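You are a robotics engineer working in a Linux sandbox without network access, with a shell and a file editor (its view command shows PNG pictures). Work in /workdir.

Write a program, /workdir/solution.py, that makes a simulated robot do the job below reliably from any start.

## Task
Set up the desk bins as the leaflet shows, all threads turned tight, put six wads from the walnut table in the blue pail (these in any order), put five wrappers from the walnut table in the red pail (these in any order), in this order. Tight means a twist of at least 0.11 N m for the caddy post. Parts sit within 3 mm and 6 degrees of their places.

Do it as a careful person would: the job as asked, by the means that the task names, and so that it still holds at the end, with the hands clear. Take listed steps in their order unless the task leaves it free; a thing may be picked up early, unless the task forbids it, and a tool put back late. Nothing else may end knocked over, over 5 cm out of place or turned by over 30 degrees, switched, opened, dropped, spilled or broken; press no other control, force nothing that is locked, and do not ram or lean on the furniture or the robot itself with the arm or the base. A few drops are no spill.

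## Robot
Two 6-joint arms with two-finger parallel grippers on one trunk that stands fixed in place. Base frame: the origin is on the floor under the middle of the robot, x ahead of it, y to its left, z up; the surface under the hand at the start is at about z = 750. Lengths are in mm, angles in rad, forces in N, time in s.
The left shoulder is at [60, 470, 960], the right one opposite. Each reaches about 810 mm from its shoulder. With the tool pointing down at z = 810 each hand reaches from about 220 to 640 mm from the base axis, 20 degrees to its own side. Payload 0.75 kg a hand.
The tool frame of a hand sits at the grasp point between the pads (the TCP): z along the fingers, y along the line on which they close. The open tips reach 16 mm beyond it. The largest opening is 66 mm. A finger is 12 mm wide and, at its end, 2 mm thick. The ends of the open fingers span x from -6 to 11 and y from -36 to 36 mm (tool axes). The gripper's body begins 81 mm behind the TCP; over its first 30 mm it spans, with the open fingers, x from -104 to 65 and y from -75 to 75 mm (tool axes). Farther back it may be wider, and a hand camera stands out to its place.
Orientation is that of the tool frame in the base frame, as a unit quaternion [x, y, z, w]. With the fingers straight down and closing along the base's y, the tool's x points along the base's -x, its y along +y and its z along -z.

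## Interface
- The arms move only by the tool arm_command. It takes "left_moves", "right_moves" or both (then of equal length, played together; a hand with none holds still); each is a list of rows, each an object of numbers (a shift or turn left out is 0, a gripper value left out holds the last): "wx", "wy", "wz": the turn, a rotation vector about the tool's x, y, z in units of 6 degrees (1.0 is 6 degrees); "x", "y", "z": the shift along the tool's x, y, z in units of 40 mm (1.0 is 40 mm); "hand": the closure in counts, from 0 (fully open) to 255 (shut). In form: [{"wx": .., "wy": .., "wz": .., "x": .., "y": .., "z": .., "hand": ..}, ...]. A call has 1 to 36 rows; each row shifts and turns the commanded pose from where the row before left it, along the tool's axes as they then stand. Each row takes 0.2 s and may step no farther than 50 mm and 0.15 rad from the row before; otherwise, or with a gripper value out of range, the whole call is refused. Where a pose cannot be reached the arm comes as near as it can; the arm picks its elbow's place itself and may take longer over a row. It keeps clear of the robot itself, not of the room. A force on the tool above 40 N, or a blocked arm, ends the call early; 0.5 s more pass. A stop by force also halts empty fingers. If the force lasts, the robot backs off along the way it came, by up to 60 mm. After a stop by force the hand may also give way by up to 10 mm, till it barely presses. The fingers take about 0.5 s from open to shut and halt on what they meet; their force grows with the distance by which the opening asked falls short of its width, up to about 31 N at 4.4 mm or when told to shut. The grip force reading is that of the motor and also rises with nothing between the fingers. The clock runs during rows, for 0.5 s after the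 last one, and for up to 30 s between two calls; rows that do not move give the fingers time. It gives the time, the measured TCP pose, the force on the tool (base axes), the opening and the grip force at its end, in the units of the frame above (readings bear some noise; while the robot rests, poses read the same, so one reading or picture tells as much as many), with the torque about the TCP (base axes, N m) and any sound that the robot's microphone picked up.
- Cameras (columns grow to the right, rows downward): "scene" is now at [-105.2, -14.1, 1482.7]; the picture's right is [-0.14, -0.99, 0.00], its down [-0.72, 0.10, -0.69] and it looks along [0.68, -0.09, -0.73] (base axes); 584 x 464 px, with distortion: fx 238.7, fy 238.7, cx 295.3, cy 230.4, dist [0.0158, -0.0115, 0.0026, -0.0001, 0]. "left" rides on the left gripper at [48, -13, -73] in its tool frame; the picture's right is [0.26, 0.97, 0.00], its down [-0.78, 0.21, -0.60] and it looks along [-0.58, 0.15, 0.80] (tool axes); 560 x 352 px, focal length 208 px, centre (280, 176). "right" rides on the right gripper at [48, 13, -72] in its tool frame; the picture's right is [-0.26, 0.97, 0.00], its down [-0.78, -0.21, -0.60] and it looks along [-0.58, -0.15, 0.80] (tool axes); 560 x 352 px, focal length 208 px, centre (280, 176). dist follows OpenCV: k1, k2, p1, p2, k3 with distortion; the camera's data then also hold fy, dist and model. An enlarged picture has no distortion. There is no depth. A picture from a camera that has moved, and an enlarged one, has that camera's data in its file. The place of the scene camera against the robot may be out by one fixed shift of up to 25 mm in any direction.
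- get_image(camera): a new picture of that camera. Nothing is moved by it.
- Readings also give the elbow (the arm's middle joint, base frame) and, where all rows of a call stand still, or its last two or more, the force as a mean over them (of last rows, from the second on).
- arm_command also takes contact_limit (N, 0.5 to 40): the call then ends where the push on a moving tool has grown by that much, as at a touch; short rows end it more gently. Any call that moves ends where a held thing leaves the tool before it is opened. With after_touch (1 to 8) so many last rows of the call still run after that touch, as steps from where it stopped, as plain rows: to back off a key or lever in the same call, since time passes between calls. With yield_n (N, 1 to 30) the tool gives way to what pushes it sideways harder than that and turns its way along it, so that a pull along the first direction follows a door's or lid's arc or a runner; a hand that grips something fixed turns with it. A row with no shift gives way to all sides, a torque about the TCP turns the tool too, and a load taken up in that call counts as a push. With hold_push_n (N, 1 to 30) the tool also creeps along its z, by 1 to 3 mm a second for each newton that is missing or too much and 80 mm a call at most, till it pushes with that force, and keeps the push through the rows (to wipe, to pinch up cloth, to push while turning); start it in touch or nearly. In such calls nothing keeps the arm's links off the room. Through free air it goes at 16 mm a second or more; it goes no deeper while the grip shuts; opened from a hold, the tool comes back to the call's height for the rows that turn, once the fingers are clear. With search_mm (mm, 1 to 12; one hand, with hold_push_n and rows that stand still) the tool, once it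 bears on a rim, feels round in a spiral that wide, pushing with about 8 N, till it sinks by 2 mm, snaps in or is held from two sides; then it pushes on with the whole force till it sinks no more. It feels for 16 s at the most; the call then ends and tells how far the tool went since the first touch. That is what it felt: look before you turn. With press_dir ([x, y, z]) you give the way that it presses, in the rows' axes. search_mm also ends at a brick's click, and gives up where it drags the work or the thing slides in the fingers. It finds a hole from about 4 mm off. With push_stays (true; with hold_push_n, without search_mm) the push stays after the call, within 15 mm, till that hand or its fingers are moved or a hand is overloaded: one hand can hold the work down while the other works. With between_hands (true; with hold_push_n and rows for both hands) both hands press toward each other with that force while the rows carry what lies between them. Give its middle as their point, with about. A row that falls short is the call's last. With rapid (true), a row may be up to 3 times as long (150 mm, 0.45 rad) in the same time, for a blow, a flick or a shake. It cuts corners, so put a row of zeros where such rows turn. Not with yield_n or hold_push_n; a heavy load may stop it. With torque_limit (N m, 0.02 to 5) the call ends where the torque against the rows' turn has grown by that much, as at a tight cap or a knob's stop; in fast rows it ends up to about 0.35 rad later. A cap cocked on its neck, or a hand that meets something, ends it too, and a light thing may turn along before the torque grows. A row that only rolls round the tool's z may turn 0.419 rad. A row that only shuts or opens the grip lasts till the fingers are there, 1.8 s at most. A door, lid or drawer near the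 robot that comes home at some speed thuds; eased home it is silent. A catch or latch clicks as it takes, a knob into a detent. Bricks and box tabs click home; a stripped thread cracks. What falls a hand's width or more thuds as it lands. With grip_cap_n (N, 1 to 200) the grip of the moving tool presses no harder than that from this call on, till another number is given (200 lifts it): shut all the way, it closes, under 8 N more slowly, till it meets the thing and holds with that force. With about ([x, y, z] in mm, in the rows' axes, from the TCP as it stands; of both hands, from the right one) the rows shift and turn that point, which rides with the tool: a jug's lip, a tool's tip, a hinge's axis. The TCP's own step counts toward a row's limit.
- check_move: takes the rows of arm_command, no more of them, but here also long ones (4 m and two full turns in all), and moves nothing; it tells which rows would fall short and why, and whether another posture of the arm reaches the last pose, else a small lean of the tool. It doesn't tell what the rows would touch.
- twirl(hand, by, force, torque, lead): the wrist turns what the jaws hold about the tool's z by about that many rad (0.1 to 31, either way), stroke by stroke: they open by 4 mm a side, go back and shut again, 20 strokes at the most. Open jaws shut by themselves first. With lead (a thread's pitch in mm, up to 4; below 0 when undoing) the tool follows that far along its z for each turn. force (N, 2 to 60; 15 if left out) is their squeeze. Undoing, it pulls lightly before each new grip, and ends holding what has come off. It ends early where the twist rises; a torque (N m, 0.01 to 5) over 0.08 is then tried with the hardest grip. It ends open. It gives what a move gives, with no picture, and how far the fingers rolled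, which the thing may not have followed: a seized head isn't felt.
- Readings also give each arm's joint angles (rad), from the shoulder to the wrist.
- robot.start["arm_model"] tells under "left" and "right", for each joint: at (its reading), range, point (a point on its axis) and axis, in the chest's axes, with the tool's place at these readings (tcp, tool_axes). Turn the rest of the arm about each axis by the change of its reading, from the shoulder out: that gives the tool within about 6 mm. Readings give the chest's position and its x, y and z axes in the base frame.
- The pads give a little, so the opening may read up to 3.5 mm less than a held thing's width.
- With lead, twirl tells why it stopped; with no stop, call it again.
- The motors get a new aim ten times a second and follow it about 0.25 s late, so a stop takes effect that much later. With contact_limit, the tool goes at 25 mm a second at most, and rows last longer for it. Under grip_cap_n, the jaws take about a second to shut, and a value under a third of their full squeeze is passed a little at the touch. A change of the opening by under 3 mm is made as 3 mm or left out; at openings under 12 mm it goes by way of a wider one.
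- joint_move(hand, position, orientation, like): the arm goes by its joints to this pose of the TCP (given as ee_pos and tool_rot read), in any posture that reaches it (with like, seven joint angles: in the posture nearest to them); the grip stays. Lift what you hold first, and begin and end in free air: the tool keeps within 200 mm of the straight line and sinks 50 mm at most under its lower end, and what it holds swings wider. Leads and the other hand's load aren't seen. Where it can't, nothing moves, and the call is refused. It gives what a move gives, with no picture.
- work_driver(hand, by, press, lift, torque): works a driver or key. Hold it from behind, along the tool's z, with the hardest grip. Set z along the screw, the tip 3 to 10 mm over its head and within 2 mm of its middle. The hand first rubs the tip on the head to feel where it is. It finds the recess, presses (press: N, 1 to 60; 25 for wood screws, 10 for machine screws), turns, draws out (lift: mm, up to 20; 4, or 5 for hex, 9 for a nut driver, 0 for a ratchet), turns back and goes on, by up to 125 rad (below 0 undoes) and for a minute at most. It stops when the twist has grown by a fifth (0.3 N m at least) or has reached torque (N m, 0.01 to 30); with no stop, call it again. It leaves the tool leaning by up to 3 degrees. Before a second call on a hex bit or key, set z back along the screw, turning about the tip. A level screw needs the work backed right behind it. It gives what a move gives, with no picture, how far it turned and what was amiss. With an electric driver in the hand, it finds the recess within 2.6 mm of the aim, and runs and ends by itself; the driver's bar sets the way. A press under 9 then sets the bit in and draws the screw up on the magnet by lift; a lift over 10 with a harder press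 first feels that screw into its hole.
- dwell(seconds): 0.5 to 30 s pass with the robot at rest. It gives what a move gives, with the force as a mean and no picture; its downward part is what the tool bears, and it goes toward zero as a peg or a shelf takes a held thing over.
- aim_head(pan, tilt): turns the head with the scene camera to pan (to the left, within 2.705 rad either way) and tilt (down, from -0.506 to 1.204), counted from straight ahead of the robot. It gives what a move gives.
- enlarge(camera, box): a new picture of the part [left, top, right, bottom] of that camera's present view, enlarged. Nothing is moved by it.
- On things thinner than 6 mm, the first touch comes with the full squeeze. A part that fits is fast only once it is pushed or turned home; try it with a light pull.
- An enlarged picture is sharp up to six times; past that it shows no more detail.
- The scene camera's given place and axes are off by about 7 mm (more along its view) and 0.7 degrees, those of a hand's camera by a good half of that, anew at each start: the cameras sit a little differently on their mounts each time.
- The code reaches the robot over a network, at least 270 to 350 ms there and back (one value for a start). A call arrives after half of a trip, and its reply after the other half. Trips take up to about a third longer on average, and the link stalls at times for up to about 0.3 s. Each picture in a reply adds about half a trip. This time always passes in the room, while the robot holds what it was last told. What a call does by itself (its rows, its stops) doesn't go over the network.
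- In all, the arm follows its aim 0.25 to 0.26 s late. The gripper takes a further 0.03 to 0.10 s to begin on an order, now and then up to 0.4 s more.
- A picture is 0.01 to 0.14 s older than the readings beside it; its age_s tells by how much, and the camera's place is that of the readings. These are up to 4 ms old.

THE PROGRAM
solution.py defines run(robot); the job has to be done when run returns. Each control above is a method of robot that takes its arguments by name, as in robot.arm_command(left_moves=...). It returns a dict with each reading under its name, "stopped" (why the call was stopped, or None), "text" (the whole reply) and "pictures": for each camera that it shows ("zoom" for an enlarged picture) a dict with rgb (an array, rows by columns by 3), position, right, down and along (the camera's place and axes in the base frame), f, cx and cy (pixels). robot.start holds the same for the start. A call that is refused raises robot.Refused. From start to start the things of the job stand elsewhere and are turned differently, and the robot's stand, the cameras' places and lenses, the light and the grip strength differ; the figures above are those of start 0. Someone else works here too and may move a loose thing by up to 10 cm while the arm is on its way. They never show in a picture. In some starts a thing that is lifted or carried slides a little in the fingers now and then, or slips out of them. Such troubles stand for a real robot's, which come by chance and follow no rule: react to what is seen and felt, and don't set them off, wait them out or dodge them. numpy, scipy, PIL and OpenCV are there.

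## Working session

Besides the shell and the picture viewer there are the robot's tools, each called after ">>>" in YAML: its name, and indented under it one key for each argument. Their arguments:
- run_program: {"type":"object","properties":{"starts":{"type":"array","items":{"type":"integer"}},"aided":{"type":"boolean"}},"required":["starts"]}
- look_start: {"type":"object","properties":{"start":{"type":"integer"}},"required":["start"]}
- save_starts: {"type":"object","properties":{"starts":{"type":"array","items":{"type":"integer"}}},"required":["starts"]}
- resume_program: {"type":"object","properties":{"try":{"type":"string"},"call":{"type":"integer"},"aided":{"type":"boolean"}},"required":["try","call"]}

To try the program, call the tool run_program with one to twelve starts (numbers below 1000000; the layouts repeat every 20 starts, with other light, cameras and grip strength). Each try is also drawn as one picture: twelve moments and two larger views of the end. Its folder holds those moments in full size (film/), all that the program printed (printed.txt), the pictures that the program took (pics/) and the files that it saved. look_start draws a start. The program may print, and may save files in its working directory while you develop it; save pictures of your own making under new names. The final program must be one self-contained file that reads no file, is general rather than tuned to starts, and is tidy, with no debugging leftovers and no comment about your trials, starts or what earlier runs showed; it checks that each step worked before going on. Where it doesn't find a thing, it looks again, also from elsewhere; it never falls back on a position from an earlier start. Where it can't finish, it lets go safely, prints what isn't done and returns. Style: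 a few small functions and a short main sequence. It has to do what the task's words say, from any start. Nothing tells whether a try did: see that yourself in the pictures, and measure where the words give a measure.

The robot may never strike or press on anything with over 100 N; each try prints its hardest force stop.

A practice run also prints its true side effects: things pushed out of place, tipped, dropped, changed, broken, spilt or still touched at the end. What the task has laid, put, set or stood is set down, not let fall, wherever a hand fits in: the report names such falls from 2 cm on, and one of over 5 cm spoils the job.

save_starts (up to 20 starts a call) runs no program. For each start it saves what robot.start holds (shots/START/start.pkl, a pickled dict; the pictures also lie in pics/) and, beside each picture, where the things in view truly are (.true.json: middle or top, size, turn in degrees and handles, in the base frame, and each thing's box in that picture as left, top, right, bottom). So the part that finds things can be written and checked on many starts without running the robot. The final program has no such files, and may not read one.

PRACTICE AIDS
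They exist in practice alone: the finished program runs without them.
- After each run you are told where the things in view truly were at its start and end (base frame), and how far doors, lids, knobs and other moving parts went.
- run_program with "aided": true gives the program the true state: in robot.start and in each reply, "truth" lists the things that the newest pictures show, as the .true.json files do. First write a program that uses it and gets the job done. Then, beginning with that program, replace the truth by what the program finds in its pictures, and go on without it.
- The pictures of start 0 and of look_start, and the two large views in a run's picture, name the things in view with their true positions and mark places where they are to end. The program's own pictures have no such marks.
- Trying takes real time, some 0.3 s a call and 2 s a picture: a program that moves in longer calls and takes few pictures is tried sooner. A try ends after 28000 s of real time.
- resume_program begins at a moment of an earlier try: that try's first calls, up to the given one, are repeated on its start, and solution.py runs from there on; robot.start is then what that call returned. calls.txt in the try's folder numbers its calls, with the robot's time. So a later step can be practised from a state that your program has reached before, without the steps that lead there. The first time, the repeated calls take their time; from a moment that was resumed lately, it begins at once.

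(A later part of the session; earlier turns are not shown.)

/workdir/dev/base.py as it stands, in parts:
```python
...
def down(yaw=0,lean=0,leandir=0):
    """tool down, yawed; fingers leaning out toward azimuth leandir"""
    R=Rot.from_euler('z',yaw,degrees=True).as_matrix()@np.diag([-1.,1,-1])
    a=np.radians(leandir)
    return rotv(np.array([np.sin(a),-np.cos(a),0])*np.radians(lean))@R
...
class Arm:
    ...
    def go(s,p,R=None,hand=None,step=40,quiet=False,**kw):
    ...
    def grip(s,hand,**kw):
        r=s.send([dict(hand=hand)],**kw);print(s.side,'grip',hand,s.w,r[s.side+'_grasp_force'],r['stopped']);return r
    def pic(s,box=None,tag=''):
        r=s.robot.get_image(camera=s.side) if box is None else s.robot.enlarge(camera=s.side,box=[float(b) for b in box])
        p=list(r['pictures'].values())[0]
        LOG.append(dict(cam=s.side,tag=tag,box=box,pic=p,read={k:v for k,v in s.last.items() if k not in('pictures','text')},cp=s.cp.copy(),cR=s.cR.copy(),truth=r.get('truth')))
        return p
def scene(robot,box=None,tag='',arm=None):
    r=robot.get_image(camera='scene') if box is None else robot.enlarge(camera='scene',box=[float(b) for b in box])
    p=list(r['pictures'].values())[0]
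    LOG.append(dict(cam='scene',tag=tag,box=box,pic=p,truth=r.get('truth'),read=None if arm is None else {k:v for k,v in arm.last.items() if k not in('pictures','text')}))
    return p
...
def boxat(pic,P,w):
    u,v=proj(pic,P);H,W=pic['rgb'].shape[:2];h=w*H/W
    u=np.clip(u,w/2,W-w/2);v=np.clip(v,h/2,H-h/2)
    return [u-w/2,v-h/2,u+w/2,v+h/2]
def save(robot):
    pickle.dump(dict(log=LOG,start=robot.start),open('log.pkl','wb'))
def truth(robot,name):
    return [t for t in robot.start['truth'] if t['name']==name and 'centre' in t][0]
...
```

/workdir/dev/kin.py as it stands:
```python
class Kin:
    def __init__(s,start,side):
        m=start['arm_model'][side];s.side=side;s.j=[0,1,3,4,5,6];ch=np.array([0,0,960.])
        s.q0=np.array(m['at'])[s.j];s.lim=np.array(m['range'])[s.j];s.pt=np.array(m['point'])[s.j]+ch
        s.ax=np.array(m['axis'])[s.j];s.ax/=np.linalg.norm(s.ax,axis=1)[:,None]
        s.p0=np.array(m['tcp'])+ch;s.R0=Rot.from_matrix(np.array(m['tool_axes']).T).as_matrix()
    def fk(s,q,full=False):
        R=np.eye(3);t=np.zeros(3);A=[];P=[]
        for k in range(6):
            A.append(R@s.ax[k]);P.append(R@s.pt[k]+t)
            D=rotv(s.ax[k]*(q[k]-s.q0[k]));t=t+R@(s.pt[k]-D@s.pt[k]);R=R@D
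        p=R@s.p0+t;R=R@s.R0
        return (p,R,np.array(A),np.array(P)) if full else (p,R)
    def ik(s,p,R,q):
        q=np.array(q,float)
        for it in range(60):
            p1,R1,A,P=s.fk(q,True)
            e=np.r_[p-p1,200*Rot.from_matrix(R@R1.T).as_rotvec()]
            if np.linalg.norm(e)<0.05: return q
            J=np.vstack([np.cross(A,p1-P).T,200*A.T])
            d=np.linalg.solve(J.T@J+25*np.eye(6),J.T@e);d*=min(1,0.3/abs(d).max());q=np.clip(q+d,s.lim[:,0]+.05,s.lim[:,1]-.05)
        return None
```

View /workdir/start0/pics/000_scene.png

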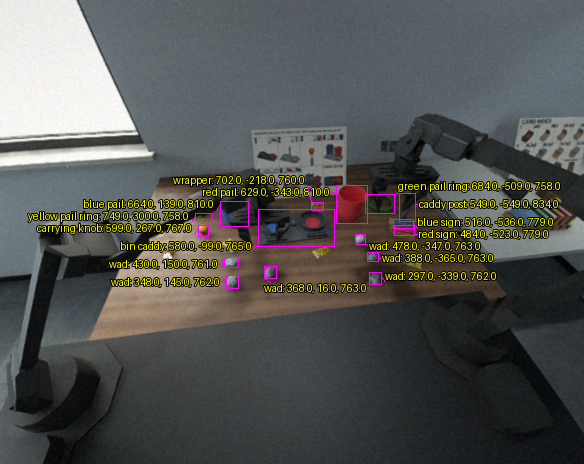

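```bash
cd /workdir; cat dev/fitcaddy.py dev/an1.py dev/an2.py dev/fitfinger.py dev/mont.py; ls runs/004_start0/pics | head -80; ls runs/001_start0/pics runs/003_start0/pics; cat dev/e2.py
```

```text
import sys;sys.path.insert(0,'/workdir/dev')
from vt import *
names=['t','a','b','ro','ri','rd','sx','sy','sl','sw','sz','br','bz','st','sr','hw','yf','yb','hz','rb']
m0=np.array([8,80,14,57,52,30,80,-62.7,40,7,22,13,16,30,3,2.5,-73,74,20,57])
def model(m,eye,R,o):
    t,a,b,ro,ri,rd,sx,sy,sl,sw,sz,br,bz,st,sr,hw,yf,yb,hz,rb=m
    E=[]
    def add(pt,w,tag): E.append((pt[0],pt[1],np.tile(w,(len(pt[0]),1)),[tag]*len(pt[0])))
    wood=np.array([1,0,-1.]);z0=np.zeros(3)
    C=[(-132,yf),(132,yf)],[(150,-56),(150,56)],[(132,yb),(-132,yb)],[(-150,56),(-150,-56)]
    for (p,q),nrm in zip(C,[(0,-1),(1,0),(0,1),(-1,0)]):
        facing=np.dot(eye[:2]-np.array([nrm[0]*150,nrm[1]*74]),nrm)>0
        z=0 if facing else t
        add(line((*p,z),(*q,z),30),wood,'out')
    for sg,w in((1,[-1,1,0]),(-1,[1,0,-1])):
        add(circ((sg*a,b),rd,t+0.2),np.array(w,float),'disc')
        add(circ((sg*a,b),ro,30),z0,'ro')
        for y in(-sw,sw,-hw,hw): add(line((sg*sx-33,sy+y,sz if abs(y)==sw else hz),(sg*sx+33,sy+y,sz if abs(y)==sw else hz),8),z0,'slot')
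        for x in(-sl,sl): add(line((sg*sx+x,sy-sw,sz),(sg*sx+x,sy+sw,sz),4),z0,'slot')
    add(circ((0,b),br,bz,20),z0,'boss');add(circ((0,b),sr,st,10),z0,'stud')
    P,T,W=[np.vstack([e[k] for e in E]) for k in range(3)]
    return P@R.T+o,T@R.T,W,np.concatenate([e[3] for e in E])
def visible(P,eye,m,R,o):
    P=(P-o)@R;ok=np.ones(len(P),bool)
    for s in np.linspace(0.03,1,25):
        Q=P+(eye-P)*(np.maximum(30-P[:,2:],0)*s/(eye[2]-P[:,2:]))
        for sg in(-1,1):
            r=np.hypot(Q[:,0]-sg*m[1],Q[:,1]-m[2]);ok&=~((r>m[4]-1)&(r<m[3]+1)&(P[:,2]<29))
    return ok
def fmask(cam,side):
    if side=='scene': return None
    m=np.zeros(cam.rgb.shape[:2],np.uint8)
    for poly in ([(-10,215),(205,138),(222,165),(190,360),(-10,360)],[(336,100),(570,95),(570,360),(410,360),(334,140)]):
        p=np.array(poly,float)
        if side=='left': p[:,0]=560-p[:,0]
        p=(p-[280,176])*cam.f/208.5+cam.c
        cv2.fillPoly(m,[p.round().astype(np.int32)],1)
    return m>0
def fitpose(cams,side,m,R,o,x=None,sched=((14,0),(10,0),(6,0),(4,0),(3,1),(2,1),(1.5,1))):
    x=np.zeros(6) if x is None else x
    for c in cams: feat(c)
    for rng,allE in sched:
        eye=(cams[0].moved(x,o).p-o)@R
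        P,T,W,tag=model(m,eye,R,o);vis=visible(P,eye,m,R,o)
        if not allE: vis&=np.isin(tag,['disc','out'])
        M=[]
        for c in cams:
            q,n,ok,b=match(c.moved(x,o),P,T,W,rng*max(1,c.f/400 if side!='scene' else c.f/2300),fmask(c,side),0.04);M.append((q,n,ok&vis))
        def res(x): return np.concatenate([((c.moved(x,o).proj(P)-q)*n).sum(1)[ok] for c,(q,n,ok) in zip(cams,M)]+[x*[.03,.03,.03,.1,.1,.1]])
        r=least_squares(res,x,loss='cauchy',f_scale=max(0.4,rng/5));x=r.x
    return x,(abs(r.fun[:-6])<0.7).sum(),len(r.fun)-6,np.median(abs(r.fun))
if __name__=='__main__':
    D=pickle.load(open('/workdir/runs/004_start0/log.pkl','rb'));L=D['log']
    R=rz(-88);o=np.array([580,-99,750.])
    groups=[('scene',[1,2,3,4])]+[('right',[i,i+1]) for i in(22,24,26,28)]
    G=[(s,[Cam(L[i]['pic']) for i in idx]) for s,idx in groups]
    X=[]
    for s,cams in G:
        r=fitpose(cams[:1],s,m0,R,o,np.array([.85,6,-14,-.59,0,.28]) if s=='scene' else None);X.append(r[0]);print(r)
    m=m0.copy();nm=len(m)
    for it,rng in enumerate([4,3,3,2,2,1.5]):
        M=[]
        for (s,cams),x in zip(G,X):
            eye=(cams[0].moved(x,o).p-o)@R
            P,T,W,tag=model(m,eye,R,o);vis=visible(P,eye,m,R,o);MM=[]
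            for c in cams:
                feat(c);q,n,ok,b=match(c.moved(x,o),P,T,W,rng*max(1,c.f/(2000 if s=='scene' else 400)),fmask(c,s),0.03);MM.append((q,n,ok&vis))
            M.append((eye,MM))
        def res(v):
            out=[(v[:nm]-m0)*0.2]
            for k,((s,cams),(eye,MM)) in enumerate(zip(G,M)):
                P=model(v[:nm],eye,R,o)[0]
                out+=[((c.moved(v[nm+6*k:nm+6*k+6],o).proj(P)-q)*n).sum(1)[ok] for c,(q,n,ok) in zip(cams,MM)]
            return np.concatenate(out)
        r=least_squares(res,np.r_[m,np.ravel(X)],loss='cauchy',f_scale=0.5,max_nfev=15);m=r.x[:nm];X=r.x[nm:].reshape(-1,6)
        print(dict(zip(names,m.round(1).tolist())),np.median(abs(r.fun)))
    print(X.round(2))
    ims=[]
    for (s,cams),x,(eye,_) in zip(G,X,M):
        P=model(m,eye,R,o)[0];P=P[visible(P,eye,m,R,o)]
        if s!='scene': ims.append(draw(cams[1].moved(x,o),P,sc=1.5))
    cv2.imwrite('/tmp/m.png',np.vstack([np.hstack(ims[:2]),np.hstack(ims[2:])]))
import sys;sys.path.insert(0,'/workdir/dev')
from fitcaddy import *
import vt
m=np.array([8,80,14,57,52,30,80,-62.5,40,6.5,21.5,13,16,30,3,2.2,-74,74,20,57])
def blobinit(cam,side,R,o):
    # coarse search over camera rotation about itself using disc colour
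    lg=feat(cam,1.5);red=lg[...,0]-lg[...,1];blue=lg[...,2]-lg[...,0]
    Pr=np.vstack([circ((80,14),r,8,12)[0] for r in(10,22)])@R.T+o;Pb=np.vstack([circ((-80,14),r,8,12)[0] for r in(10,22)])@R.T+o
    Qr=circ((80,14),40,8,24)[0]@R.T+o;Qb=circ((-80,14),40,8,24)[0]@R.T+o
    best=None
    def val(im,u): 
        u=u.astype(int);return im[np.clip(u[...,1],0,351),np.clip(u[...,0],0,559)].mean(-1)
    g=np.stack(np.meshgrid(np.arange(-24,25,1.5),np.arange(-24,25,1.5)),-1).reshape(-1,1,2)
    for roll in(-6,-3,0,3,6):
        c=cam.moved(np.r_[0,0,0,cam.R[:,2]*roll],cam.p)
        sc=val(red,c.proj(Pr)+g)-val(red,c.proj(Qr)+g)+val(blue,c.proj(Pb)+g)-val(blue,c.proj(Qb)+g)
        k=sc.argmax()
        if best is None or sc[k]>best[0]: best=(sc[k],c,g[k,0])
    _,c,d=best
    a=c.ray(c.proj(o)+d);b=o-c.p;a/=np.linalg.norm(a);b/=np.linalg.norm(b)
    c=c.moved(np.r_[0,0,0,np.degrees(np.cross(a,b))],c.p)
    D=c.R@cam.R.T
    return np.r_[c.p-(D@(cam.p-o)+o),np.degrees(Rot.from_matrix(D).as_rotvec())]
out={}
for run in sys.argv[1:]:
    D=pickle.load(open(f'/workdir/runs/{run}/log.pkl','rb'));L=D['log']
    t=[t for t in D['start']['truth'] if t['name']=='bin caddy'][0]
    R=rz(t['yaw']);o=np.array(t['centre'])-[0,0,15]
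    rows=[]
    for i,e in enumerate(L):
        if e['tag']!='cal': continue
        cams=[Cam(e['pic']),Cam(L[i+1]['pic'])]
        x=blobinit(Cam(e['pic']),e['cam'],R,o)
        x,n,N,med=fitpose(cams[:1],e['cam'],m,R,o,x,((6,0),(4,0),(3,0),(2,0)))
        x2,n2,N2,med2=fitpose(cams[1:],e['cam'],m,R,o,x,((3,0),(2,0),(1.5,1),(1.5,1)))
        c=cams[1].moved(x2,o)
        rows.append(dict(side=e['cam'],q=np.array(L[i+1]['read'][e['cam']+'_joint angles']),read=L[i+1]['read'],gp=cams[1].p,gR=cams[1].R,tp=c.p,tR=c.R,x=x2,x1=x,n=n2,N=N2,med=med2,cp=e['cp'],cR=e['cR']))
        print(e['cam'][0],rows[-1]['q'][[0,1,3,4,5,6]].round(2),(c.p-cams[1].p).round(1),x2[3:].round(1),(x-x2)[3:].round(1),n2,N2,round(med2,2))
    pickle.dump(dict(rows=rows,start={k:v for k,v in D['start'].items() if k!='pictures'},o=o),open(f'/workdir/dev/cal_{run}.pkl','wb'))
import sys;sys.path.insert(0,'/workdir/dev')
from vt import *
exec(open('/workdir/dev/kin.py').read())
np.set_printoptions(suppress=True,linewidth=200,precision=2)
def gtorque(K,q):
    p,R,A,P=K.fk(q,True)
    # rough masses: upper arm, forearm, wrist+gripper
    C=[(P[1]+P[2])/2,(P[2]+P[4])/2,P[4]+R[:,2]*90-R[:,0]*10];M=[0.8,0.85,0.85];first=[1,3,5]
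    return np.array([sum(np.dot(A[k],np.cross(c-P[k],[0,0,-9.81*m]))/1000 for c,m,f in zip(C,M,first) if k<=f) for k in range(6)])
for run in sys.argv[1:]:
  D=pickle.load(open(f'/workdir/dev/cal_{run}.pkl','rb'));o=D['o']
  for side in('right','left'):
    K=Kin(D['start'],side);rows=[r for r in D['rows'] if r['side']==side and r['med']<0.36]
    for r in rows:
        r['q6']=r['q'][K.j];p,R=K.fk(r['q6']);r['cl']=R.T@(r['gp']-p);r['cR']=R.T@r['gR'];r['g']=gtorque(K,r['q6'])
    print(run,side,'camera in tool',np.mean([r['cl'] for r in rows],0),np.std([r['cl'] for r in rows],0))
    def res(x,use):
        x=x*use;out=[]
        for r in rows:
            p,R=K.fk(r['q6']+np.radians(x[:6]+x[18:24]*r['g']))
            B=rotv(np.radians(x[9:12]));sh=K.pt[1]
            p=B@(p-sh)+sh+x[6:9];R=B@R
            cp=p+R@(r['cl']+x[12:15]);cR=R@rotv(np.radians(x[15:18]))@r['cR']
            Dm=cR@r['tR'].T
            out+=[Dm@(o-r['tp'])+cp-o,np.degrees(Rot.from_matrix(Dm).as_rotvec())*3]
        return np.r_[np.concatenate(out),x*0.02]
    for name,idx in(('joints+cam',[*range(6),12,13,14]),('+base xyz',[*range(9),12,13,14]),('all',range(18)),('all+sag',range(24))):
        use=np.zeros(24);use[list(idx)]=1
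        s=least_squares(res,np.zeros(24),args=(use,),loss='soft_l1');e=s.fun[:-24].reshape(-1,6)/[1,1,1,3,3,3]
        print(' ',name,'mad',np.median(abs(e),0)*1.48,'\n     dq',s.x[:6],'base',s.x[6:12],'cam',s.x[12:18],'sag',s.x[18:])
import sys;sys.path.insert(0,'/workdir/dev')
from vt import *
np.set_printoptions(suppress=True,linewidth=200,precision=2)
def nominal(pic,side):
    sg=1 if side=='right' else -1
    c=Cam(pic);c.p=np.array([48.1,12.7*sg,-72.7])
    c.R=Rot.from_matrix(np.array([[-.256*sg,.9666,0],[-.7755,-.2054*sg,-.597],[-.5772,-.1528*sg,.8022]]).T).as_matrix();return c
g0=np.array([8.5,1.2,17,16.5, 8.0,0,-3.5,0, -3.5,0,-16,3.])
def model(g,w,nn=(10,5,10)):
    Ps=[];Ts=[];Ws=[]
    for sg in(1,-1):
        pt=lambda x,y,z:np.array([x,sg*(w/2+y),z])
        A0,A1=pt(g[0],g[1],16),pt(g[2],g[3],-20);B0,B1=pt(g[4],g[5],16),pt(g[6],g[7],16);C0,C1=pt(g[8],g[9],16),pt(g[10],g[11],-20)
        for (a,b),n in zip(((A0+(A1-A0)*.75,A0+(A1-A0)*.05),(B0+(B1-B0)*.12,B0+(B1-B0)*.88),(C0+(C1-C0)*.05,C1)),nn):
            P,T=line(a,b,n);Ps.append(P);Ts.append(T*sg)
    P=np.vstack(Ps);return P,np.vstack(Ts),np.zeros((len(P),3))
if __name__=='__main__':
    G=[]
    for run in('005_start13','005_start9'):
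        L=pickle.load(open(f'/workdir/runs/{run}/log.pkl','rb'))['log']
        for side in('right','left'):
            G.append([(nominal(e['pic'],side),e['read'][side+'_grip_width']) for e in L if e['tag'].startswith('finger') and e['cam']==side and e['read'][side+'_grip_width']>30])
    for s in range(20):
        d=pickle.load(open(f'/workdir/shots/{s}/start.pkl','rb'))
        for side in('right','left'): G.append([(nominal(d['pictures'][side],side),66)])
    X=[];o=np.zeros(3)
    for V in G:
        c,w=V[0];lg=feat(c,1.0);P,T,W=model(g0,w)
        best=[]
        grid=np.stack(np.meshgrid(*[np.arange(-9,9.1,1)]*3),-1).reshape(-1,1,3)
        u=c.proj(P-grid);t=c.proj(P+T-grid)-u;t/=np.linalg.norm(t,axis=-1,keepdims=True);n=np.stack([-t[...,1],t[...,0]],-1)
        f=lambda u:cv2.remap(lg,(u[...,0]-.5).astype(np.float32),(u[...,1]-.5).astype(np.float32),cv2.INTER_LINEAR)
        sc=np.minimum(np.linalg.norm(f(u+2*n)-f(u-2*n),axis=-1),0.6).mean(1)
        X.append(np.r_[grid[sc.argmax(),0],0,0,0])
    X=np.array(X);g=g0.copy()
    mv=lambda c,x:c.moved(x,c.p)
    for it,rng in enumerate((4,3,2,2,1.5)):
        M=[[match(mv(c,x),*model(g,w),rng*c.f/208*(1 if c.f<300 else .7),None,0.03) for c,w in V if feat(c) is not None] for V,x in zip(G,X)]
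        def one(g,x,V,MM): return np.r_[np.concatenate([((mv(c,x).proj(model(g,w)[0])-q)*n).sum(1)[ok] for (c,w),(q,n,ok,b) in zip(V,MM)]),x*[.1,.1,.1,1.2,1.2,1.2]]
        def res(v): return np.concatenate([one(v[:12],x,V,MM) for x,V,MM in zip(v[12:].reshape(-1,6),G,M)]+[(v[:12]-g0)*0.3*np.array([1,1,1,1,1,8,1,8,1,8,1,1])])
        lens=[len(one(g,x,V,MM)) for x,V,MM in zip(X,G,M)];S=np.zeros((sum(lens)+12,12+6*len(G)),bool);S[:,:12]=True;k=0
        for i,l in enumerate(lens): S[k:k+l,12+6*i:18+6*i]=True;k+=l
        r=least_squares(res,np.r_[g,X.ravel()],jac_sparsity=S,loss='soft_l1',f_scale=.4,max_nfev=12,x_scale='jac');g=r.x[:12];X=r.x[12:].reshape(-1,6)
        print(g,np.median(abs(r.fun)),X.mean(0),X.std(0))
    print(X[:4])
    cv2.imwrite('/tmp/m.png',np.vstack([np.hstack([draw(mv(G[k][j][0],X[k]),model(g,G[k][j][1])[0],sc=1) for j in(1,3,5)]) for k in(0,1)]))
import sys,cv2,numpy as np,os
def mont(files,out,cols=2,scale=1.0,gamma=1.0):
    ims=[cv2.imread(f) if isinstance(f,str) else f for f in files]
    h=max(i.shape[0] for i in ims);w=max(i.shape[1] for i in ims)
    rows=(len(ims)+cols-1)//cols
    M=np.zeros((rows*h,cols*w,3),np.uint8)
    for k,i in enumerate(ims):
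        if gamma!=1: i=(255*(i/255.)**gamma).astype(np.uint8)
        i=i.copy()
        if isinstance(files[k],str): cv2.putText(i,os.path.basename(files[k])[:-4],(3,12),0,0.45,(0,255,255),1)
        M[k//cols*h:k//cols*h+i.shape[0],k%cols*w:k%cols*w+i.shape[1]]=i
    if scale!=1: M=cv2.resize(M,None,fx=scale,fy=scale,interpolation=cv2.INTER_AREA if scale<1 else cv2.INTER_CUBIC)
    cv2.imwrite(out,M)
if __name__=='__main__':
    import argparse
    p=argparse.ArgumentParser();p.add_argument('f',nargs='+');p.add_argument('-c',type=int,default=2);p.add_argument('-s',type=float,default=1);p.add_argument('-g',type=float,default=1);p.add_argument('-o',default='/tmp/m.png')
    a=p.parse_args();mont(a.f,a.o,a.c,a.s,a.g)
000_left.json
000_left.png
000_right.json
000_right.png
000_scene.json
000_scene.png
005_scene.json
005_scene.png
006_zoom.json
006_zoom.png
007_zoom.json
007_zoom.png
008_zoom.json
008_zoom.png
009_zoom.json
009_zoom.png
010_zoom.json
010_zoom.png
011_zoom.json
011_zoom.png
012_zoom.json
012_zoom.png
013_zoom.json
013_zoom.png
014_zoom.json
014_zoom.png
015_zoom.json
015_zoom.png
017_zoom.json
017_zoom.png
018_zoom.json
018_zoom.png
019_zoom.json
019_zoom.png
024_right.json
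024_right.png
025_zoom.json
025_zoom.png
030_right.json
030_right.png
031_zoom.json
031_zoom.png
036_right.json
036_right.png
037_zoom.json
037_zoom.png
042_right.json
042_right.png
043_zoom.json
043_zoom.png
048_right.json
048_right.png
049_zoom.json
049_zoom.png
054_right.json
054_right.png
055_zoom.json
055_zoom.png
060_right.json
060_right.png
061_zoom.json
061_zoom.png
066_right.json
066_right.png
067_zoom.json
067_zoom.png
073_left.json
073_left.png
074_zoom.json
074_zoom.png
079_left.json
079_left.png
081_zoom.json
081_zoom.png
087_zoom.json
087_zoom.png
090_zoom.json
090_zoom.png
092_zoom.json
092_zoom.png
runs/001_start0/pics:
000_left.json
000_left.png
000_right.json
000_right.png
000_scene.json
000_scene.png
001_zoom.json
001_zoom.png
002_zoom.json
002_zoom.png
003_zoom.json
003_zoom.png
004_zoom.json
004_zoom.png
005_zoom.json
005_zoom.png
006_zoom.json
006_zoom.png
007_zoom.json
007_zoom.png
008_zoom.json
008_zoom.png
009_zoom.json
009_zoom.png

runs/003_start0/pics:
000_left.json
000_left.png
000_right.json
000_right.png
000_scene.json
000_scene.png
006_scene.json
006_scene.png
007_zoom.json
007_zoom.png
008_zoom.json
008_zoom.png
009_zoom.json
009_zoom.png
043_right.json
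043_right.png
046_right.json
046_right.png
050_right.json
050_right.png
052_right.json
052_right.png
054_right.json
054_right.png
def run(robot):
    L=Arm(robot,'left');Rr=Arm(robot,'right')
    L.go([300,500,1080],down());Rr.go([300,-560,1080],down())
    robot.aim_head(pan=0,tilt=0.85)
    S=scene(robot)
    for P,w in (([580,-99,760],100),([580,-175,760],60),([580,-22,760],60),([580,-99,765],30),([510,-540,810],70),([549,-549,880],40),([599,267,767],30),([749,300,758],50),([629,-343,810],60)):
        scene(robot,boxat(S,P,w),tag=str(P))
    for b in ([284,116,336,156],[330,116,386,156],[284,150,336,192],[330,150,386,192]): scene(robot,b,'leaflet')
    # rack and post
    for tgt,dist,yaw,lean in (([510,-540,790],170,-22,35),([549,-549,890],130,-22,20),([549,-549,900],130,-22,0),([684,-509,758],260,0,20)):
        p,R=lookpose('right',tgt,dist,yaw,lean)
        if tgt[0]==684: p=np.array([560,-450,950.])
        print(wristd('right',p,R))
        Rr.go([Rr.cp[0],Rr.cp[1],1000]);Rr.go([p[0],p[1],1000],R);Rr.go(p,R);a=Rr.pic();Rr.pic(boxat(a,tgt,200))
    Rr.go([450,-450,1000],down(30))
    for tgt,dist,yaw,lean in (([580,-99,765],220,36,10),([580,-99,765],130,36,25),([525,-175,765],120,20,10),([580,-175,760],150,30,15)):
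        p,R=lookpose('right',tgt,dist,yaw,lean);print(wristd('right',p,R))
        Rr.go([p[0],p[1],930],R);Rr.go(p,R);a=Rr.pic();Rr.pic(boxat(a,tgt,200));Rr.go([p[0],p[1],930],R)
    Rr.go([300,-500,1000],down())
    for tgt,dist,yaw,lean in (([599,267,767],130,-20,30),([749,300,758],190,-10,35)):
        p,R=lookpose('left',tgt,dist,yaw,lean);print(wristd('left',p,R))
        L.go([p[0],p[1],950],R);L.go(p,R);a=L.pic();L.pic(boxat(a,tgt,200));L.go([p[0],p[1],950],R)
    L.go([300,500,1000],down())
    # gripper shape
    Rr.go([400,-200,950],down())
    for yaw in (0,45,90,135,-45,-90):
        Rr.go([400,-200,950],down(yaw),hand=0)
        scene(robot,boxat(S,[400,-200,1040],130),tag=f'grip{yaw}',arm=Rr)
    Rr.go([400,-200,950],down(0),hand=255);Rr.grip(255);scene(robot,boxat(S,[400,-200,1040],130),tag='gripshut',arm=Rr);Rr.pic()
    save(robot)
```

```bash
cd /workdir; python3 - <<'E'
import json,glob,pickle
for s in range(20):
    st=pickle.load(open(f'shots/{s}/start.pkl','rb'))
    fs=sorted(glob.glob(f'shots/{s}/pics/*scene*.true.json'))
    T=json.load(open(fs[0]))
    if isinstance(T,dict): T=T.get('things',T)
    print(s,end=': ')
    for t in T:
        c=t.get('centre') or t.get('top') or t.get('middle')
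        n=t['name']
        if n in('wad','wrapper'): continue
        print(n.replace(' pail','P').replace('bin ','').replace('carrying ','').replace('caddy post','post'),[int(c[0]),int(c[1])],int(t.get('yaw',0)),end=' | ')
    print()
E
```

```text
0: caddy [580, -99] -88 | blueP [664, 139] 90 | blue sign [516, -536] -112 | redP [629, -343] 171 | red sign [484, -523] -112 | post [549, -549] 68 | knob [599, 267] -85 | yellowP ring [749, 300] -24 | greenP ring [684, -509] 98 | 
1: caddy [630, -91] -87 | blueP [647, 147] 8 | blue sign [504, -569] -84 | redP [660, -368] 101 | red sign [470, -573] -84 | post [539, -565] 96 | knob [424, 258] 85 | yellowP ring [739, 331] -157 | greenP ring [767, -543] 145 | 
2: caddy [536, -160] -90 | blueP [643, 77] 6 | blue sign [451, -562] -86 | redP [632, -403] -87 | red sign [416, -565] -86 | post [486, -560] 94 | knob [436, 371] 7 | yellowP ring [583, 230] -84 | greenP ring [702, -593] -126 | 
3: caddy [616, 103] -85 | blueP [640, 370] -84 | blue sign [485, -315] -90 | redP [687, -163] -101 | red sign [450, -315] -90 | post [520, -315] 90 | knob [576, 491] -90 | yellowP ring [767, 570] -134 | greenP ring [687, -332] -107 | 
4: caddy [576, -62] 78 | blueP [616, 179] -95 | blue sign [469, -429] -90 | redP [603, -310] -94 | red sign [434, -429] -90 | post [504, -429] 90 | knob [520, 459] 32 | yellowP ring [763, 373] -18 | greenP ring [718, -512] 29 | 
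5: caddy [514, 153] -85 | blueP [628, 412] -114 | blue sign [377, -298] -112 | redP [602, -98] -178 | red sign [345, -285] -112 | post [410, -311] 68 | knob [511, 457] -2 | yellowP ring [669, 640] 74 | greenP ring [730, -356] 54 | 
6: caddy [537, -57] -89 | blueP [599, 182] -94 | blue sign [424, -507] -109 | redP [665, -346] -93 | red sign [391, -496] -109 | post [457, -518] 71 | knob [568, 295] 88 | yellowP ring [615, 452] 149 | greenP ring [673, -549] -168 | 
7: caddy [610, -118] -90 | blueP [613, 124] -83 | blue sign [416, -510] -65 | redP [559, -351] 179 | red sign [384, -525] -65 | post [448, -495] 115 | knob [292, -16] 162 | yellowP ring [744, 298] 163 | greenP ring [685, -541] 146 | 
8: caddy [543, 66] -92 | blueP [627, 370] -75 | blue sign [508, -359] -100 | redP [672, -171] -88 | red sign [473, -353] -100 | post [542, -365] 80 | knob [519, 256] 97 | yellowP ring [689, 575] -68 | greenP ring [709, -332] -171 | 
9: caddy [536, -60] -90 | blueP [635, 189] -104 | blue sign [433, -468] -95 | redP [517, -298] -180 | red sign [398, -465] -95 | post [468, -471] 85 | knob [425, 330] -28 | yellowP ring [674, 392] 171 | greenP ring [719, -498] -17 | 
10: caddy [569, -34] -84 | blueP [620, 235] 38 | blue sign [350, -390] -75 | redP [603, -286] -87 | red sign [316, -399] -75 | post [384, -381] 105 | knob [294, 416] -42 | yellowP ring [690, 447] 16 | greenP ring [594, -465] -36 | 
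11: caddy [597, -102] -102 | blueP [662, 147] -92 | blue sign [492, -552] -91 | redP [748, -345] 3 | red sign [457, -551] -91 | post [527, -553] 89 | knob [491, 274] 58 | yellowP ring [736, 311] 7 | greenP ring [720, -522] 152 | 
12: caddy [548, 138] -86 | blueP [610, 420] -93 | blue sign [444, -240] -83 | redP [618, -115] -78 | red sign [409, -244] -83 | post [479, -236] 97 | knob [285, 470] -160 | yellowP ring [765, 590] 92 | greenP ring [593, -308] -9 | 
13: caddy [532, -54] -92 | blueP [544, 191] -90 | blue sign [408, -463] -107 | redP [613, -331] -99 | red sign [374, -453] -107 | post [441, -473] 73 | knob [434, 273] -155 | yellowP ring [622, 403] 112 | greenP ring [682, -524] 27 | 
14: caddy [573, 38] -92 | blueP [645, 327] 91 | blue sign [438, -366] -84 | redP [560, -214] -4 | red sign [403, -370] -84 | post [473, -362] 96 | knob [350, 572] 28 | yellowP ring [599, 507] 136 | greenP ring [776, -393] -101 | 
15: caddy [541, 157] -91 | blueP [634, 401] 177 | blue sign [433, -292] -95 | redP [647, -118] -102 | red sign [399, -288] -95 | post [468, -295] 85 | knob [421, 554] -155 | yellowP ring [680, 618] 145 | greenP ring [614, -314] -69 | 
16: caddy [578, -4] -92 | blueP [613, 228] -84 | blue sign [339, -352] -93 | redP [612, -289] -5 | red sign [304, -350] -93 | post [374, -353] 87 | knob [460, 440] 117 | yellowP ring [780, 423] -106 | greenP ring [595, -478] -75 | 
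17: caddy [499, 137] -75 | blueP [595, 380] -86 | blue sign [477, -309] -101 | redP [595, -105] -90 | red sign [442, -302] -101 | post [511, -315] 79 | knob [439, 532] 95 | yellowP ring [553, 655] 162 | greenP ring [620, -258] -91 | 
18: caddy [560, -64] -92 | blueP [631, 234] 83 | blue sign [445, -480] -77 | redP [595, -305] -90 | red sign [411, -487] -77 | post [480, -472] 103 | knob [519, 252] -67 | yellowP ring [619, 456] 49 | greenP ring [597, -489] -82 | 
19: caddy [549, -165] -93 | blueP [634, 78] -163 | blue sign [445, -542] -100 | redP [667, -406] -78 | red sign [411, -536] -100 | post [480, -548] 80 | knob [311, 253] 12 | yellowP ring [720, 292] -65 | greenP ring [664, -601] -129 | blueP [634, 78] -163 | 
```

```bash
cd /workdir; P=runs/004_start0/pics; python3 dev/mont.py $P/006_zoom.png $P/010_zoom.png $P/013_zoom.png $P/014_zoom.png $P/015_zoom.png $P/017_zoom.png $P/018_zoom.png $P/019_zoom.png $P/012_zoom.png -c 3 -g 0.7 -o /tmp/m.png; python3 dev/mont.py $P/025_zoom.png $P/031_zoom.png $P/043_zoom.png $P/049_zoom.png $P/055_zoom.png $P/061_zoom.png $P/067_zoom.png $P/074_zoom.png $P/081_zoom.png -c 3 -g 0.7 -o /tmp/m2.png
```

```text
(no output)
```

View /tmp/m.png

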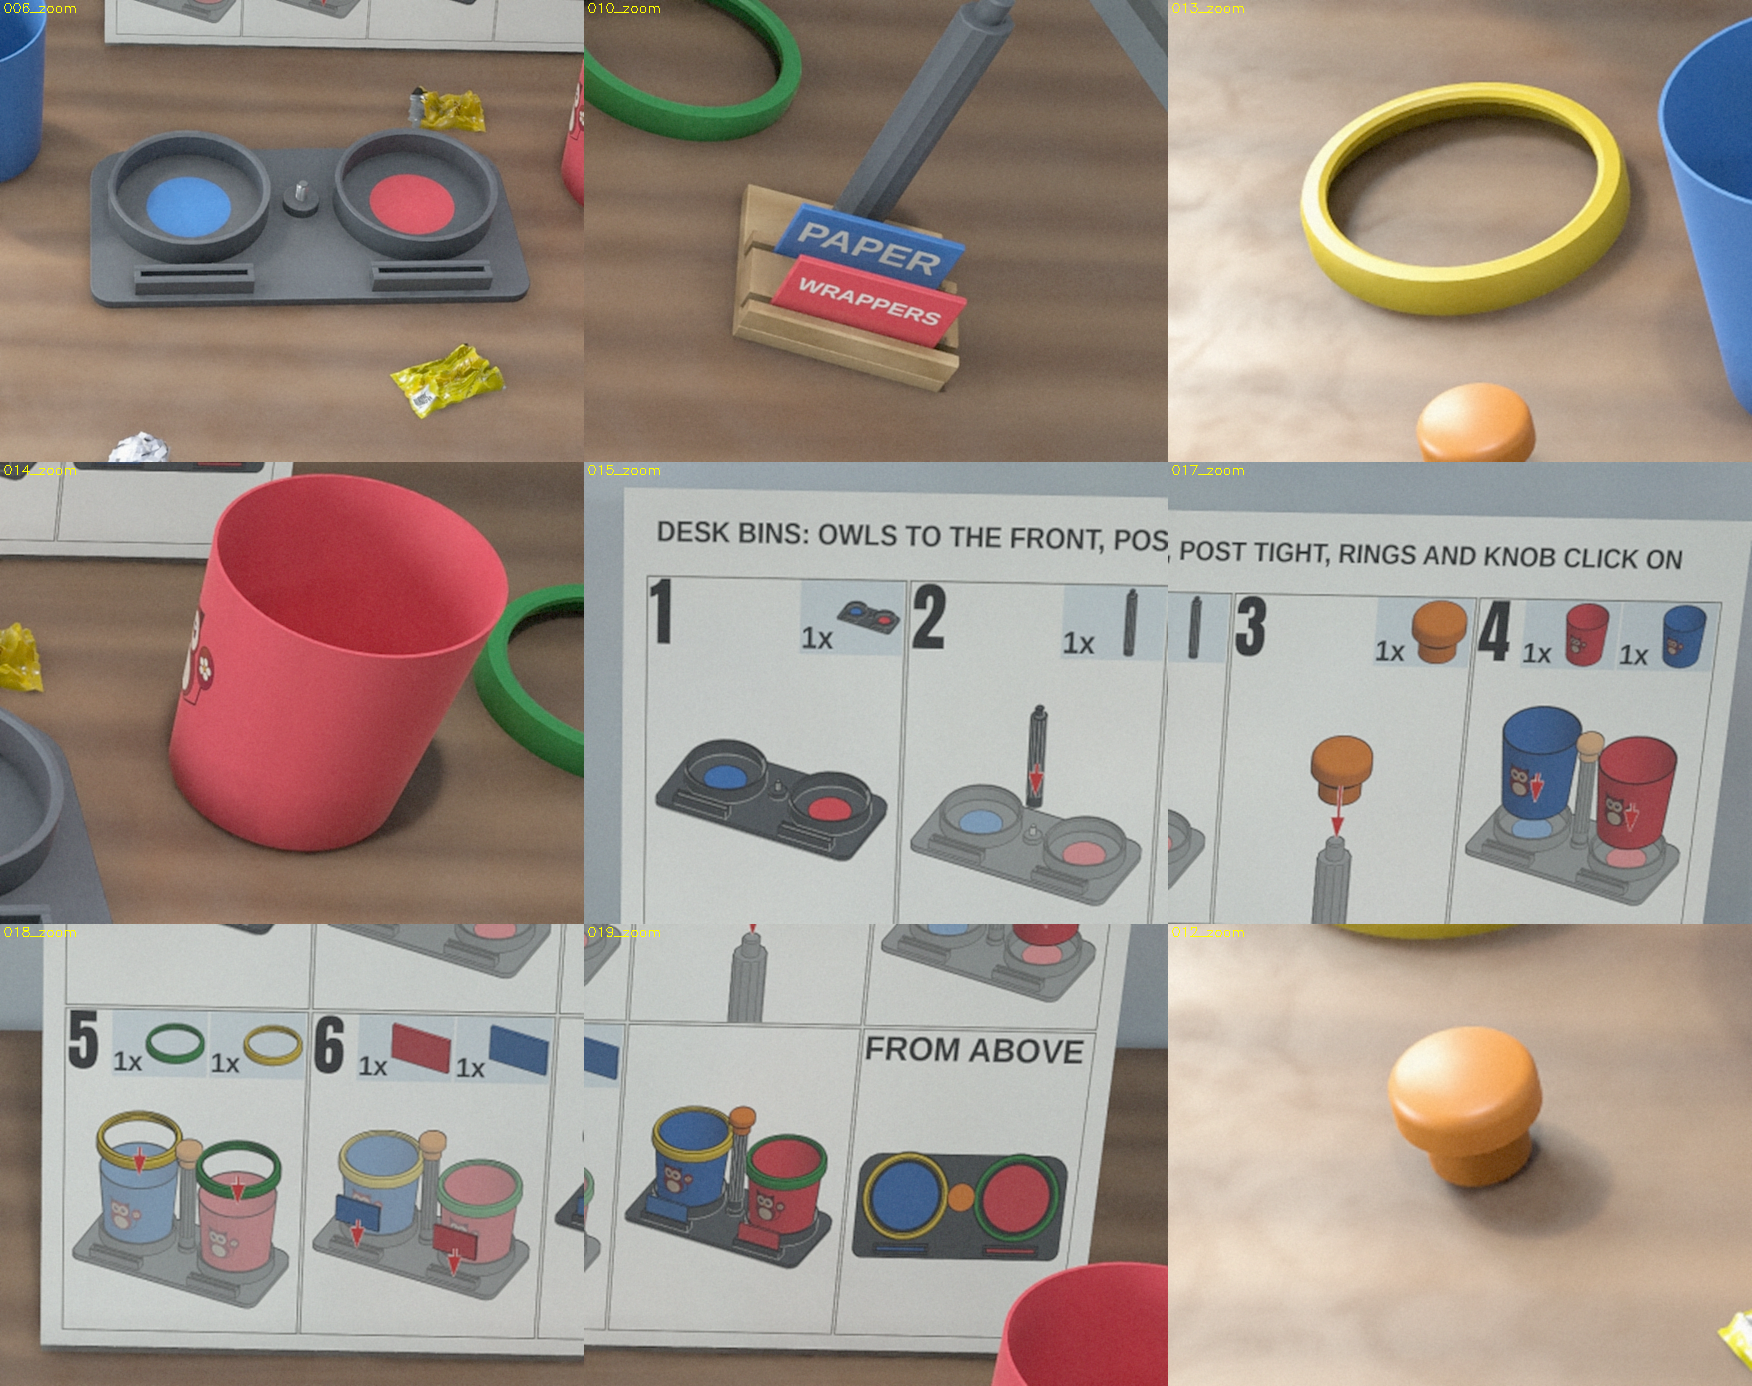

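View /tmp/m2.png

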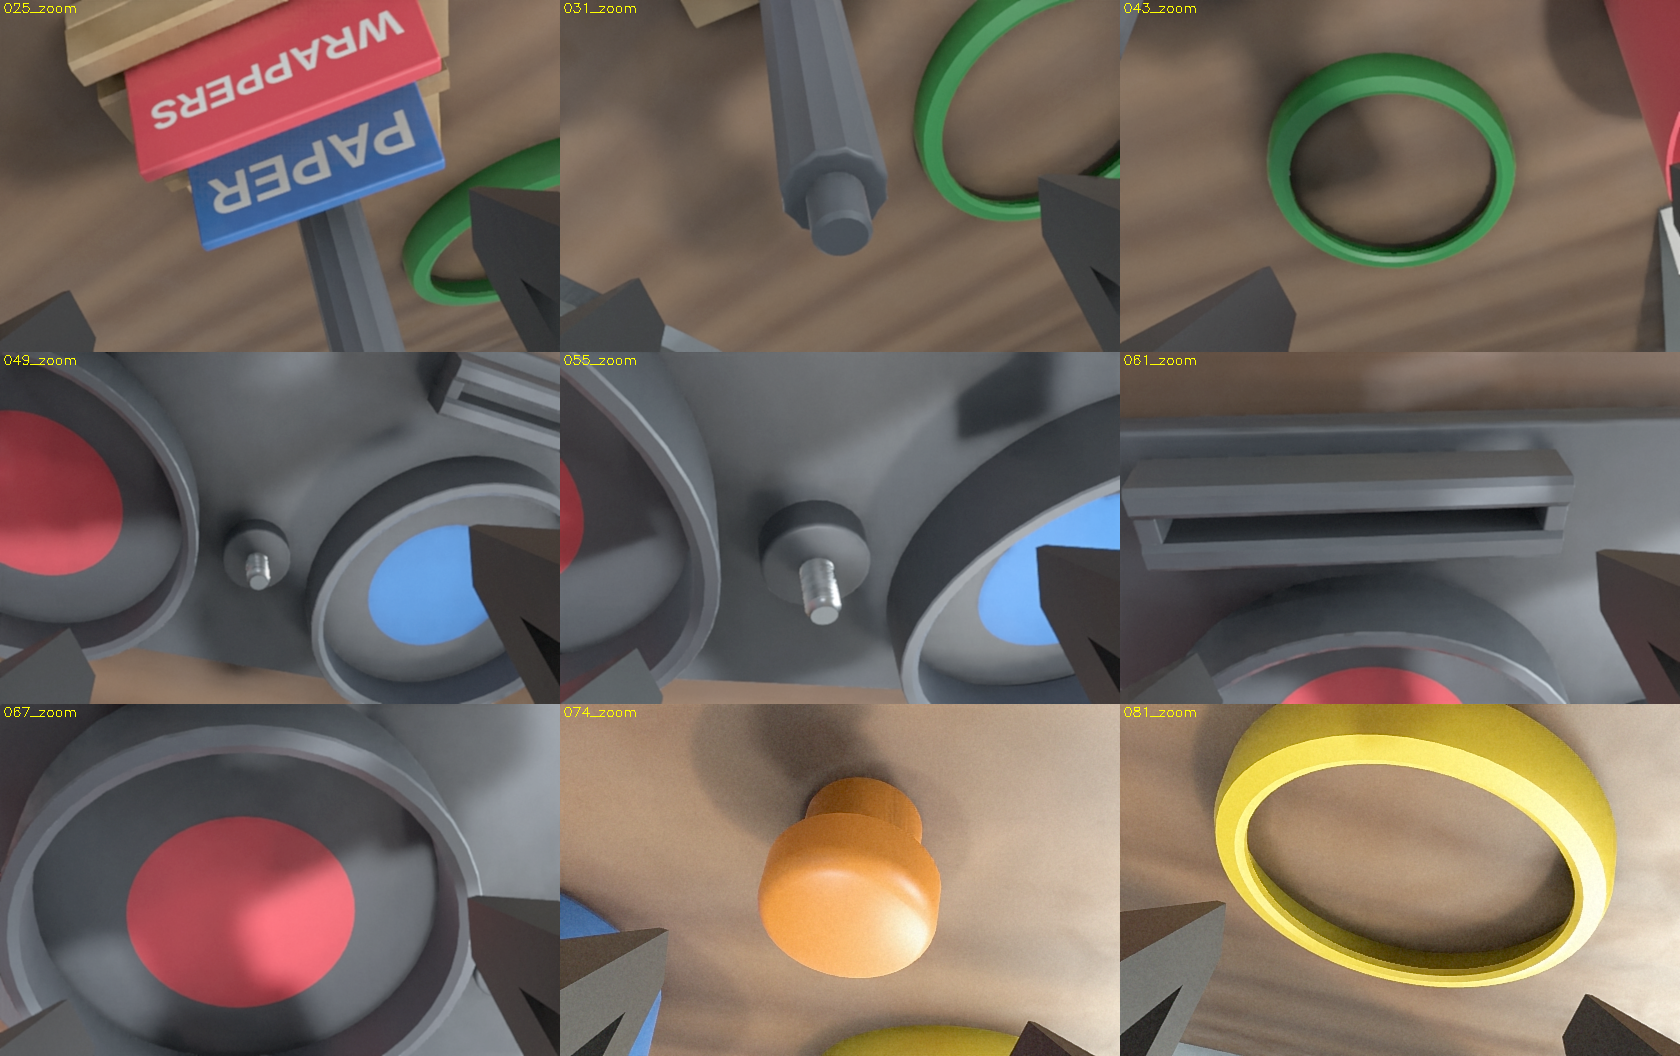

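```bash
cd /workdir; cat > dev/e5.py <<'E'
def run(robot):
    L=Arm(robot,'left');A=Arm(robot,'right')
    L.go([300,500,1080],down());A.go([300,-560,1080],down())
    robot.aim_head(pan=0,tilt=0.85)
    t=truth(robot,'bin caddy');print(t)
    R=Rot.from_euler('z',t['yaw'],degrees=True).as_matrix();o=np.array(t['centre'])-[0,0,15]
    p=o+R@[134.5,14,0]
    yaw=t['yaw']+90
    A.go([p[0],p[1],960],down(yaw),hand=110);A.go([p[0],p[1],830]);A.pic()
    r=A.go([p[0],p[1],755],contact_limit=12);print(r['text']);A.pic()
    A.go(A.p+[0,0,6]);A.grip(255);A.pic()
    print(robot.dwell(seconds=1)['text'])
    z=A.cp.copy()
    for k in range(4):
        A.go(z+[0,0,10*(k+1)]);print(robot.dwell(seconds=1)['right_contact_force'])
    S=scene(robot);scene(robot,boxat(S,o,140))
    A.go(z)
    for k in range(4):
        A.go(A.cp+[-25,0,0],step=10)
    scene(robot,boxat(S,o-[60,0,0],140))
    A.grip(110);A.go(A.cp+[0,0,150]);A.go([300,-560,1080],down())
    scene(robot,boxat(S,o-[60,0,0],140))
    save(robot)
E
cat dev/base.py dev/kin.py dev/e5.py > solution.py
```

```text
(no output)
```

>>> run_program:
  starts: [0]
  aided: true

```text
start 0: the program ran to its end; ended at 48 s after 32 calls; force stops 0; side effects: none; picture: runs/007_start0/film.png
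truly, at the start (base frame, mm): bin caddy middle [580.0, -99.0, 765.0], turned -88.0 degrees; blue pail middle [664.0, 139.0, 810.0], turned 90.0 degrees; blue sign middle [516.0, -536.0, 779.0], turned -112.0 degrees; red pail middle [629.0, -343.0, 810.0], turned 171.0 degrees; red sign middle [484.0, -523.0, 779.0], turned -112.0 degrees; caddy post middle [549.0, -549.0, 834.0], turned 68.0 degrees; carrying knob middle [599.0, 267.0, 767.0], turned -85.0 degrees; yellow pail ring middle [749.0, 300.0, 758.0], turned -24.0 degrees; green pail ring middle [684.0, -509.0, 758.0], turned 98.0 degrees; wad middle [388.0, -365.0, 763.0], turned -69.0 degrees; wad middle [368.0, 16.0, 763.0], turned -30.0 degrees; wad middle [478.0, -347.0, 763.0], turned -31.0 degrees; wad middle [297.0, -339.0, 762.0], turned -31.0 degrees; wad middle [430.0, 150.0, 761.0], turned -76.0 degrees; wad middle [348.0, 145.0, 762.0], turned 12.0 degrees; wrapper middle [702.0, -218.0, 760.0], turned 90.0 degrees
truly, at the end (base frame, mm): bin caddy middle [580.0, -99.0, 765.0], turned -88.0 degrees; blue pail middle [664.0, 139.0, 810.0], turned 90.0 degrees; blue sign middle [516.0, -536.0, 779.0], turned -112.0 degrees; red pail middle [605.0, -328.0, 810.0], turned -162.0 degrees; red sign middle [484.0, -523.0, 779.0], turned -112.0 degrees; caddy post middle [549.0, -549.0, 834.0], turned 68.0 degrees; carrying knob middle [599.0, 267.0, 767.0], turned -85.0 degrees; yellow pail ring middle [749.0, 300.0, 758.0], turned -24.0 degrees; green pail ring middle [684.0, -509.0, 758.0], turned 98.0 degrees; wad middle [388.0, -365.0, 763.0], turned -69.0 degrees; wad middle [368.0, 16.0, 763.0], turned -30.0 degrees; wad middle [478.0, -347.0, 763.0], turned -31.0 degrees; wad middle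 [297.0, -339.0, 762.0], turned -31.0 degrees; wad middle [430.0, 150.0, 761.0], turned -76.0 degrees; wad middle [348.0, 145.0, 762.0], turned 12.0 degrees; wrapper middle [702.0, -218.0, 760.0], turned 90.0 degrees
 force on the tool changed by as much as was asked; the commanded pose now lies on the row's line, as far along as the tool got
right 1 cmd [ 603.7 -230.7  804.7] err [-1.5 -1.3 -5.9] rot [-0.2  0.5  0.1] None F [-1.9 -0.5 -1.2] w 37.9 t 17.1 []
right grip 255 0.0 24.4 None
time_s: 20.9
left_ee_pos: [296.7, 501.1, 1077.6]
left_tool_rot: [-0.003, 1.0, -0.01, -0.003]
left_contact_force: [-0.6, -0.8, -0.1]
left_mean force: [-0.59, -0.22, -0.47]
left_wrist_torque: [0.02, -0.03, 0.02]
left_grip_width: 66.0
left_grasp_force: 0.0
left_joint angles: [-0.147, -0.391, 0.0, 1.904, 0.017, 1.637, -0.14]
left_elbow: [0.9, 461.2, 1260.1]
right_ee_pos: [602.0, -231.9, 799.9]
right_tool_rot: [-0.01, 1.0, -0.002, 0.003]
right_contact_force: [-2.2, -0.8, -1.6]
right_mean force: [-1.38, -0.56, -1.13]
right_wrist_torque: [0.0, -0.06, 0.01]
right_grip_width: 0.0
right_grasp_force: 24.3
right_joint angles: [0.415, 1.101, 0.0, 0.614, -0.005, 1.424, 0.394]
right_elbow: [329.0, -350.9, 1043.0]
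chest position: [0.1, 0.2, 960.0]
chest axes: [[1.0, 0.0, 0.0], [0.0, 1.0, 0.0], [0.0, 0.0, 1.0]]
head pan, tilt: [0.002, 0.848]
right 1 cmd [ 603.7 -230.7  814.7] err [ -4.   -2.3 -13.7] rot [-0.5  1.3  0.2] None F [-0.6 -0.3 -3.3] w 0.0 t 21.9 []
[-0.6, 0.6, -3.3]
right 1 cmd [ 603.7 -230.7  824.7] err [ -4.1  -2.1 -16.7] rot [-0.6  1.6  0.2] None F [ 1.   0.7 -3. ] w 0.0 t 24.9 []
[1.4, 0.0, -2.3]
right 1 cmd [ 603.7 -230.7  834.7] err [ -4.6  -2.4 -15.7] rot [-0.6  1.5  0.1] None F [ 1.8  2.1 -2.6] w 0.0 t 27.8 []
[3.5, 1.3, -2.3]
right 1 cmd [ 603.7 -230.7  844.7] err [ -4.   -2.2 -14.1] rot [-0.5  1.3  0.1] None F [ 5.   1.6 -1.4] w 0.0 t 30.7 []
[1.0, 1.2, -2.6]
right 1 cmd [ 603.7 -230.7  804.7] err [1.7 0.  9.7] rot [ 0.5 -0.7  0.1] None F [0.7 0.5 1.6] w 0.0 t 34.8 []
right 3 cmd [ 578.7 -230.7  804.7] err [-1.3 -1.4 -6.7] rot [-0.2  0.6  0.6] None F [ 9.8  4.5 -0.2] w 0.0 t 36.4 []
right 3 cmd [ 553.7 -230.7  804.7] err [-1.4 -3.3 -8.2] rot [-0.4  0.8  0.2] None F [ 8.5  4.  -1.3] w 0.0 t 37.8 []
right 3 cmd [ 528.7 -230.7  804.7] err [-0.9 -3.  -8.6] rot [-0.4  0.8  0.2] None F [ 6.2  4.2 -3.3] w 0.0 t 39.2 []
right 3 cmd [ 503.7 -230.7  804.7] err [-0.9 -2.5 -6.9] rot [-0.2  0.7  0.2] None F [ 6.7  3.  -1.6] w 0.0 t 40.7 []
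right grip 110 37.9 0.1 None
right 4 cmd [ 503.7 -230.7  954.7] err [-1.5 -2.6 -9.7] rot [-0.6  1.   0.1] None F [ 0.4  1.6 -2.4] w 37.9 t 44.2 []
right 11 cmd [ 300. -560. 1080.] err [ 0.  -6.  -5.5] rot [1.1 0.2 0.1] None F [ 1.3 -1.2 -0.8] w 37.9 t 47.2 []
```

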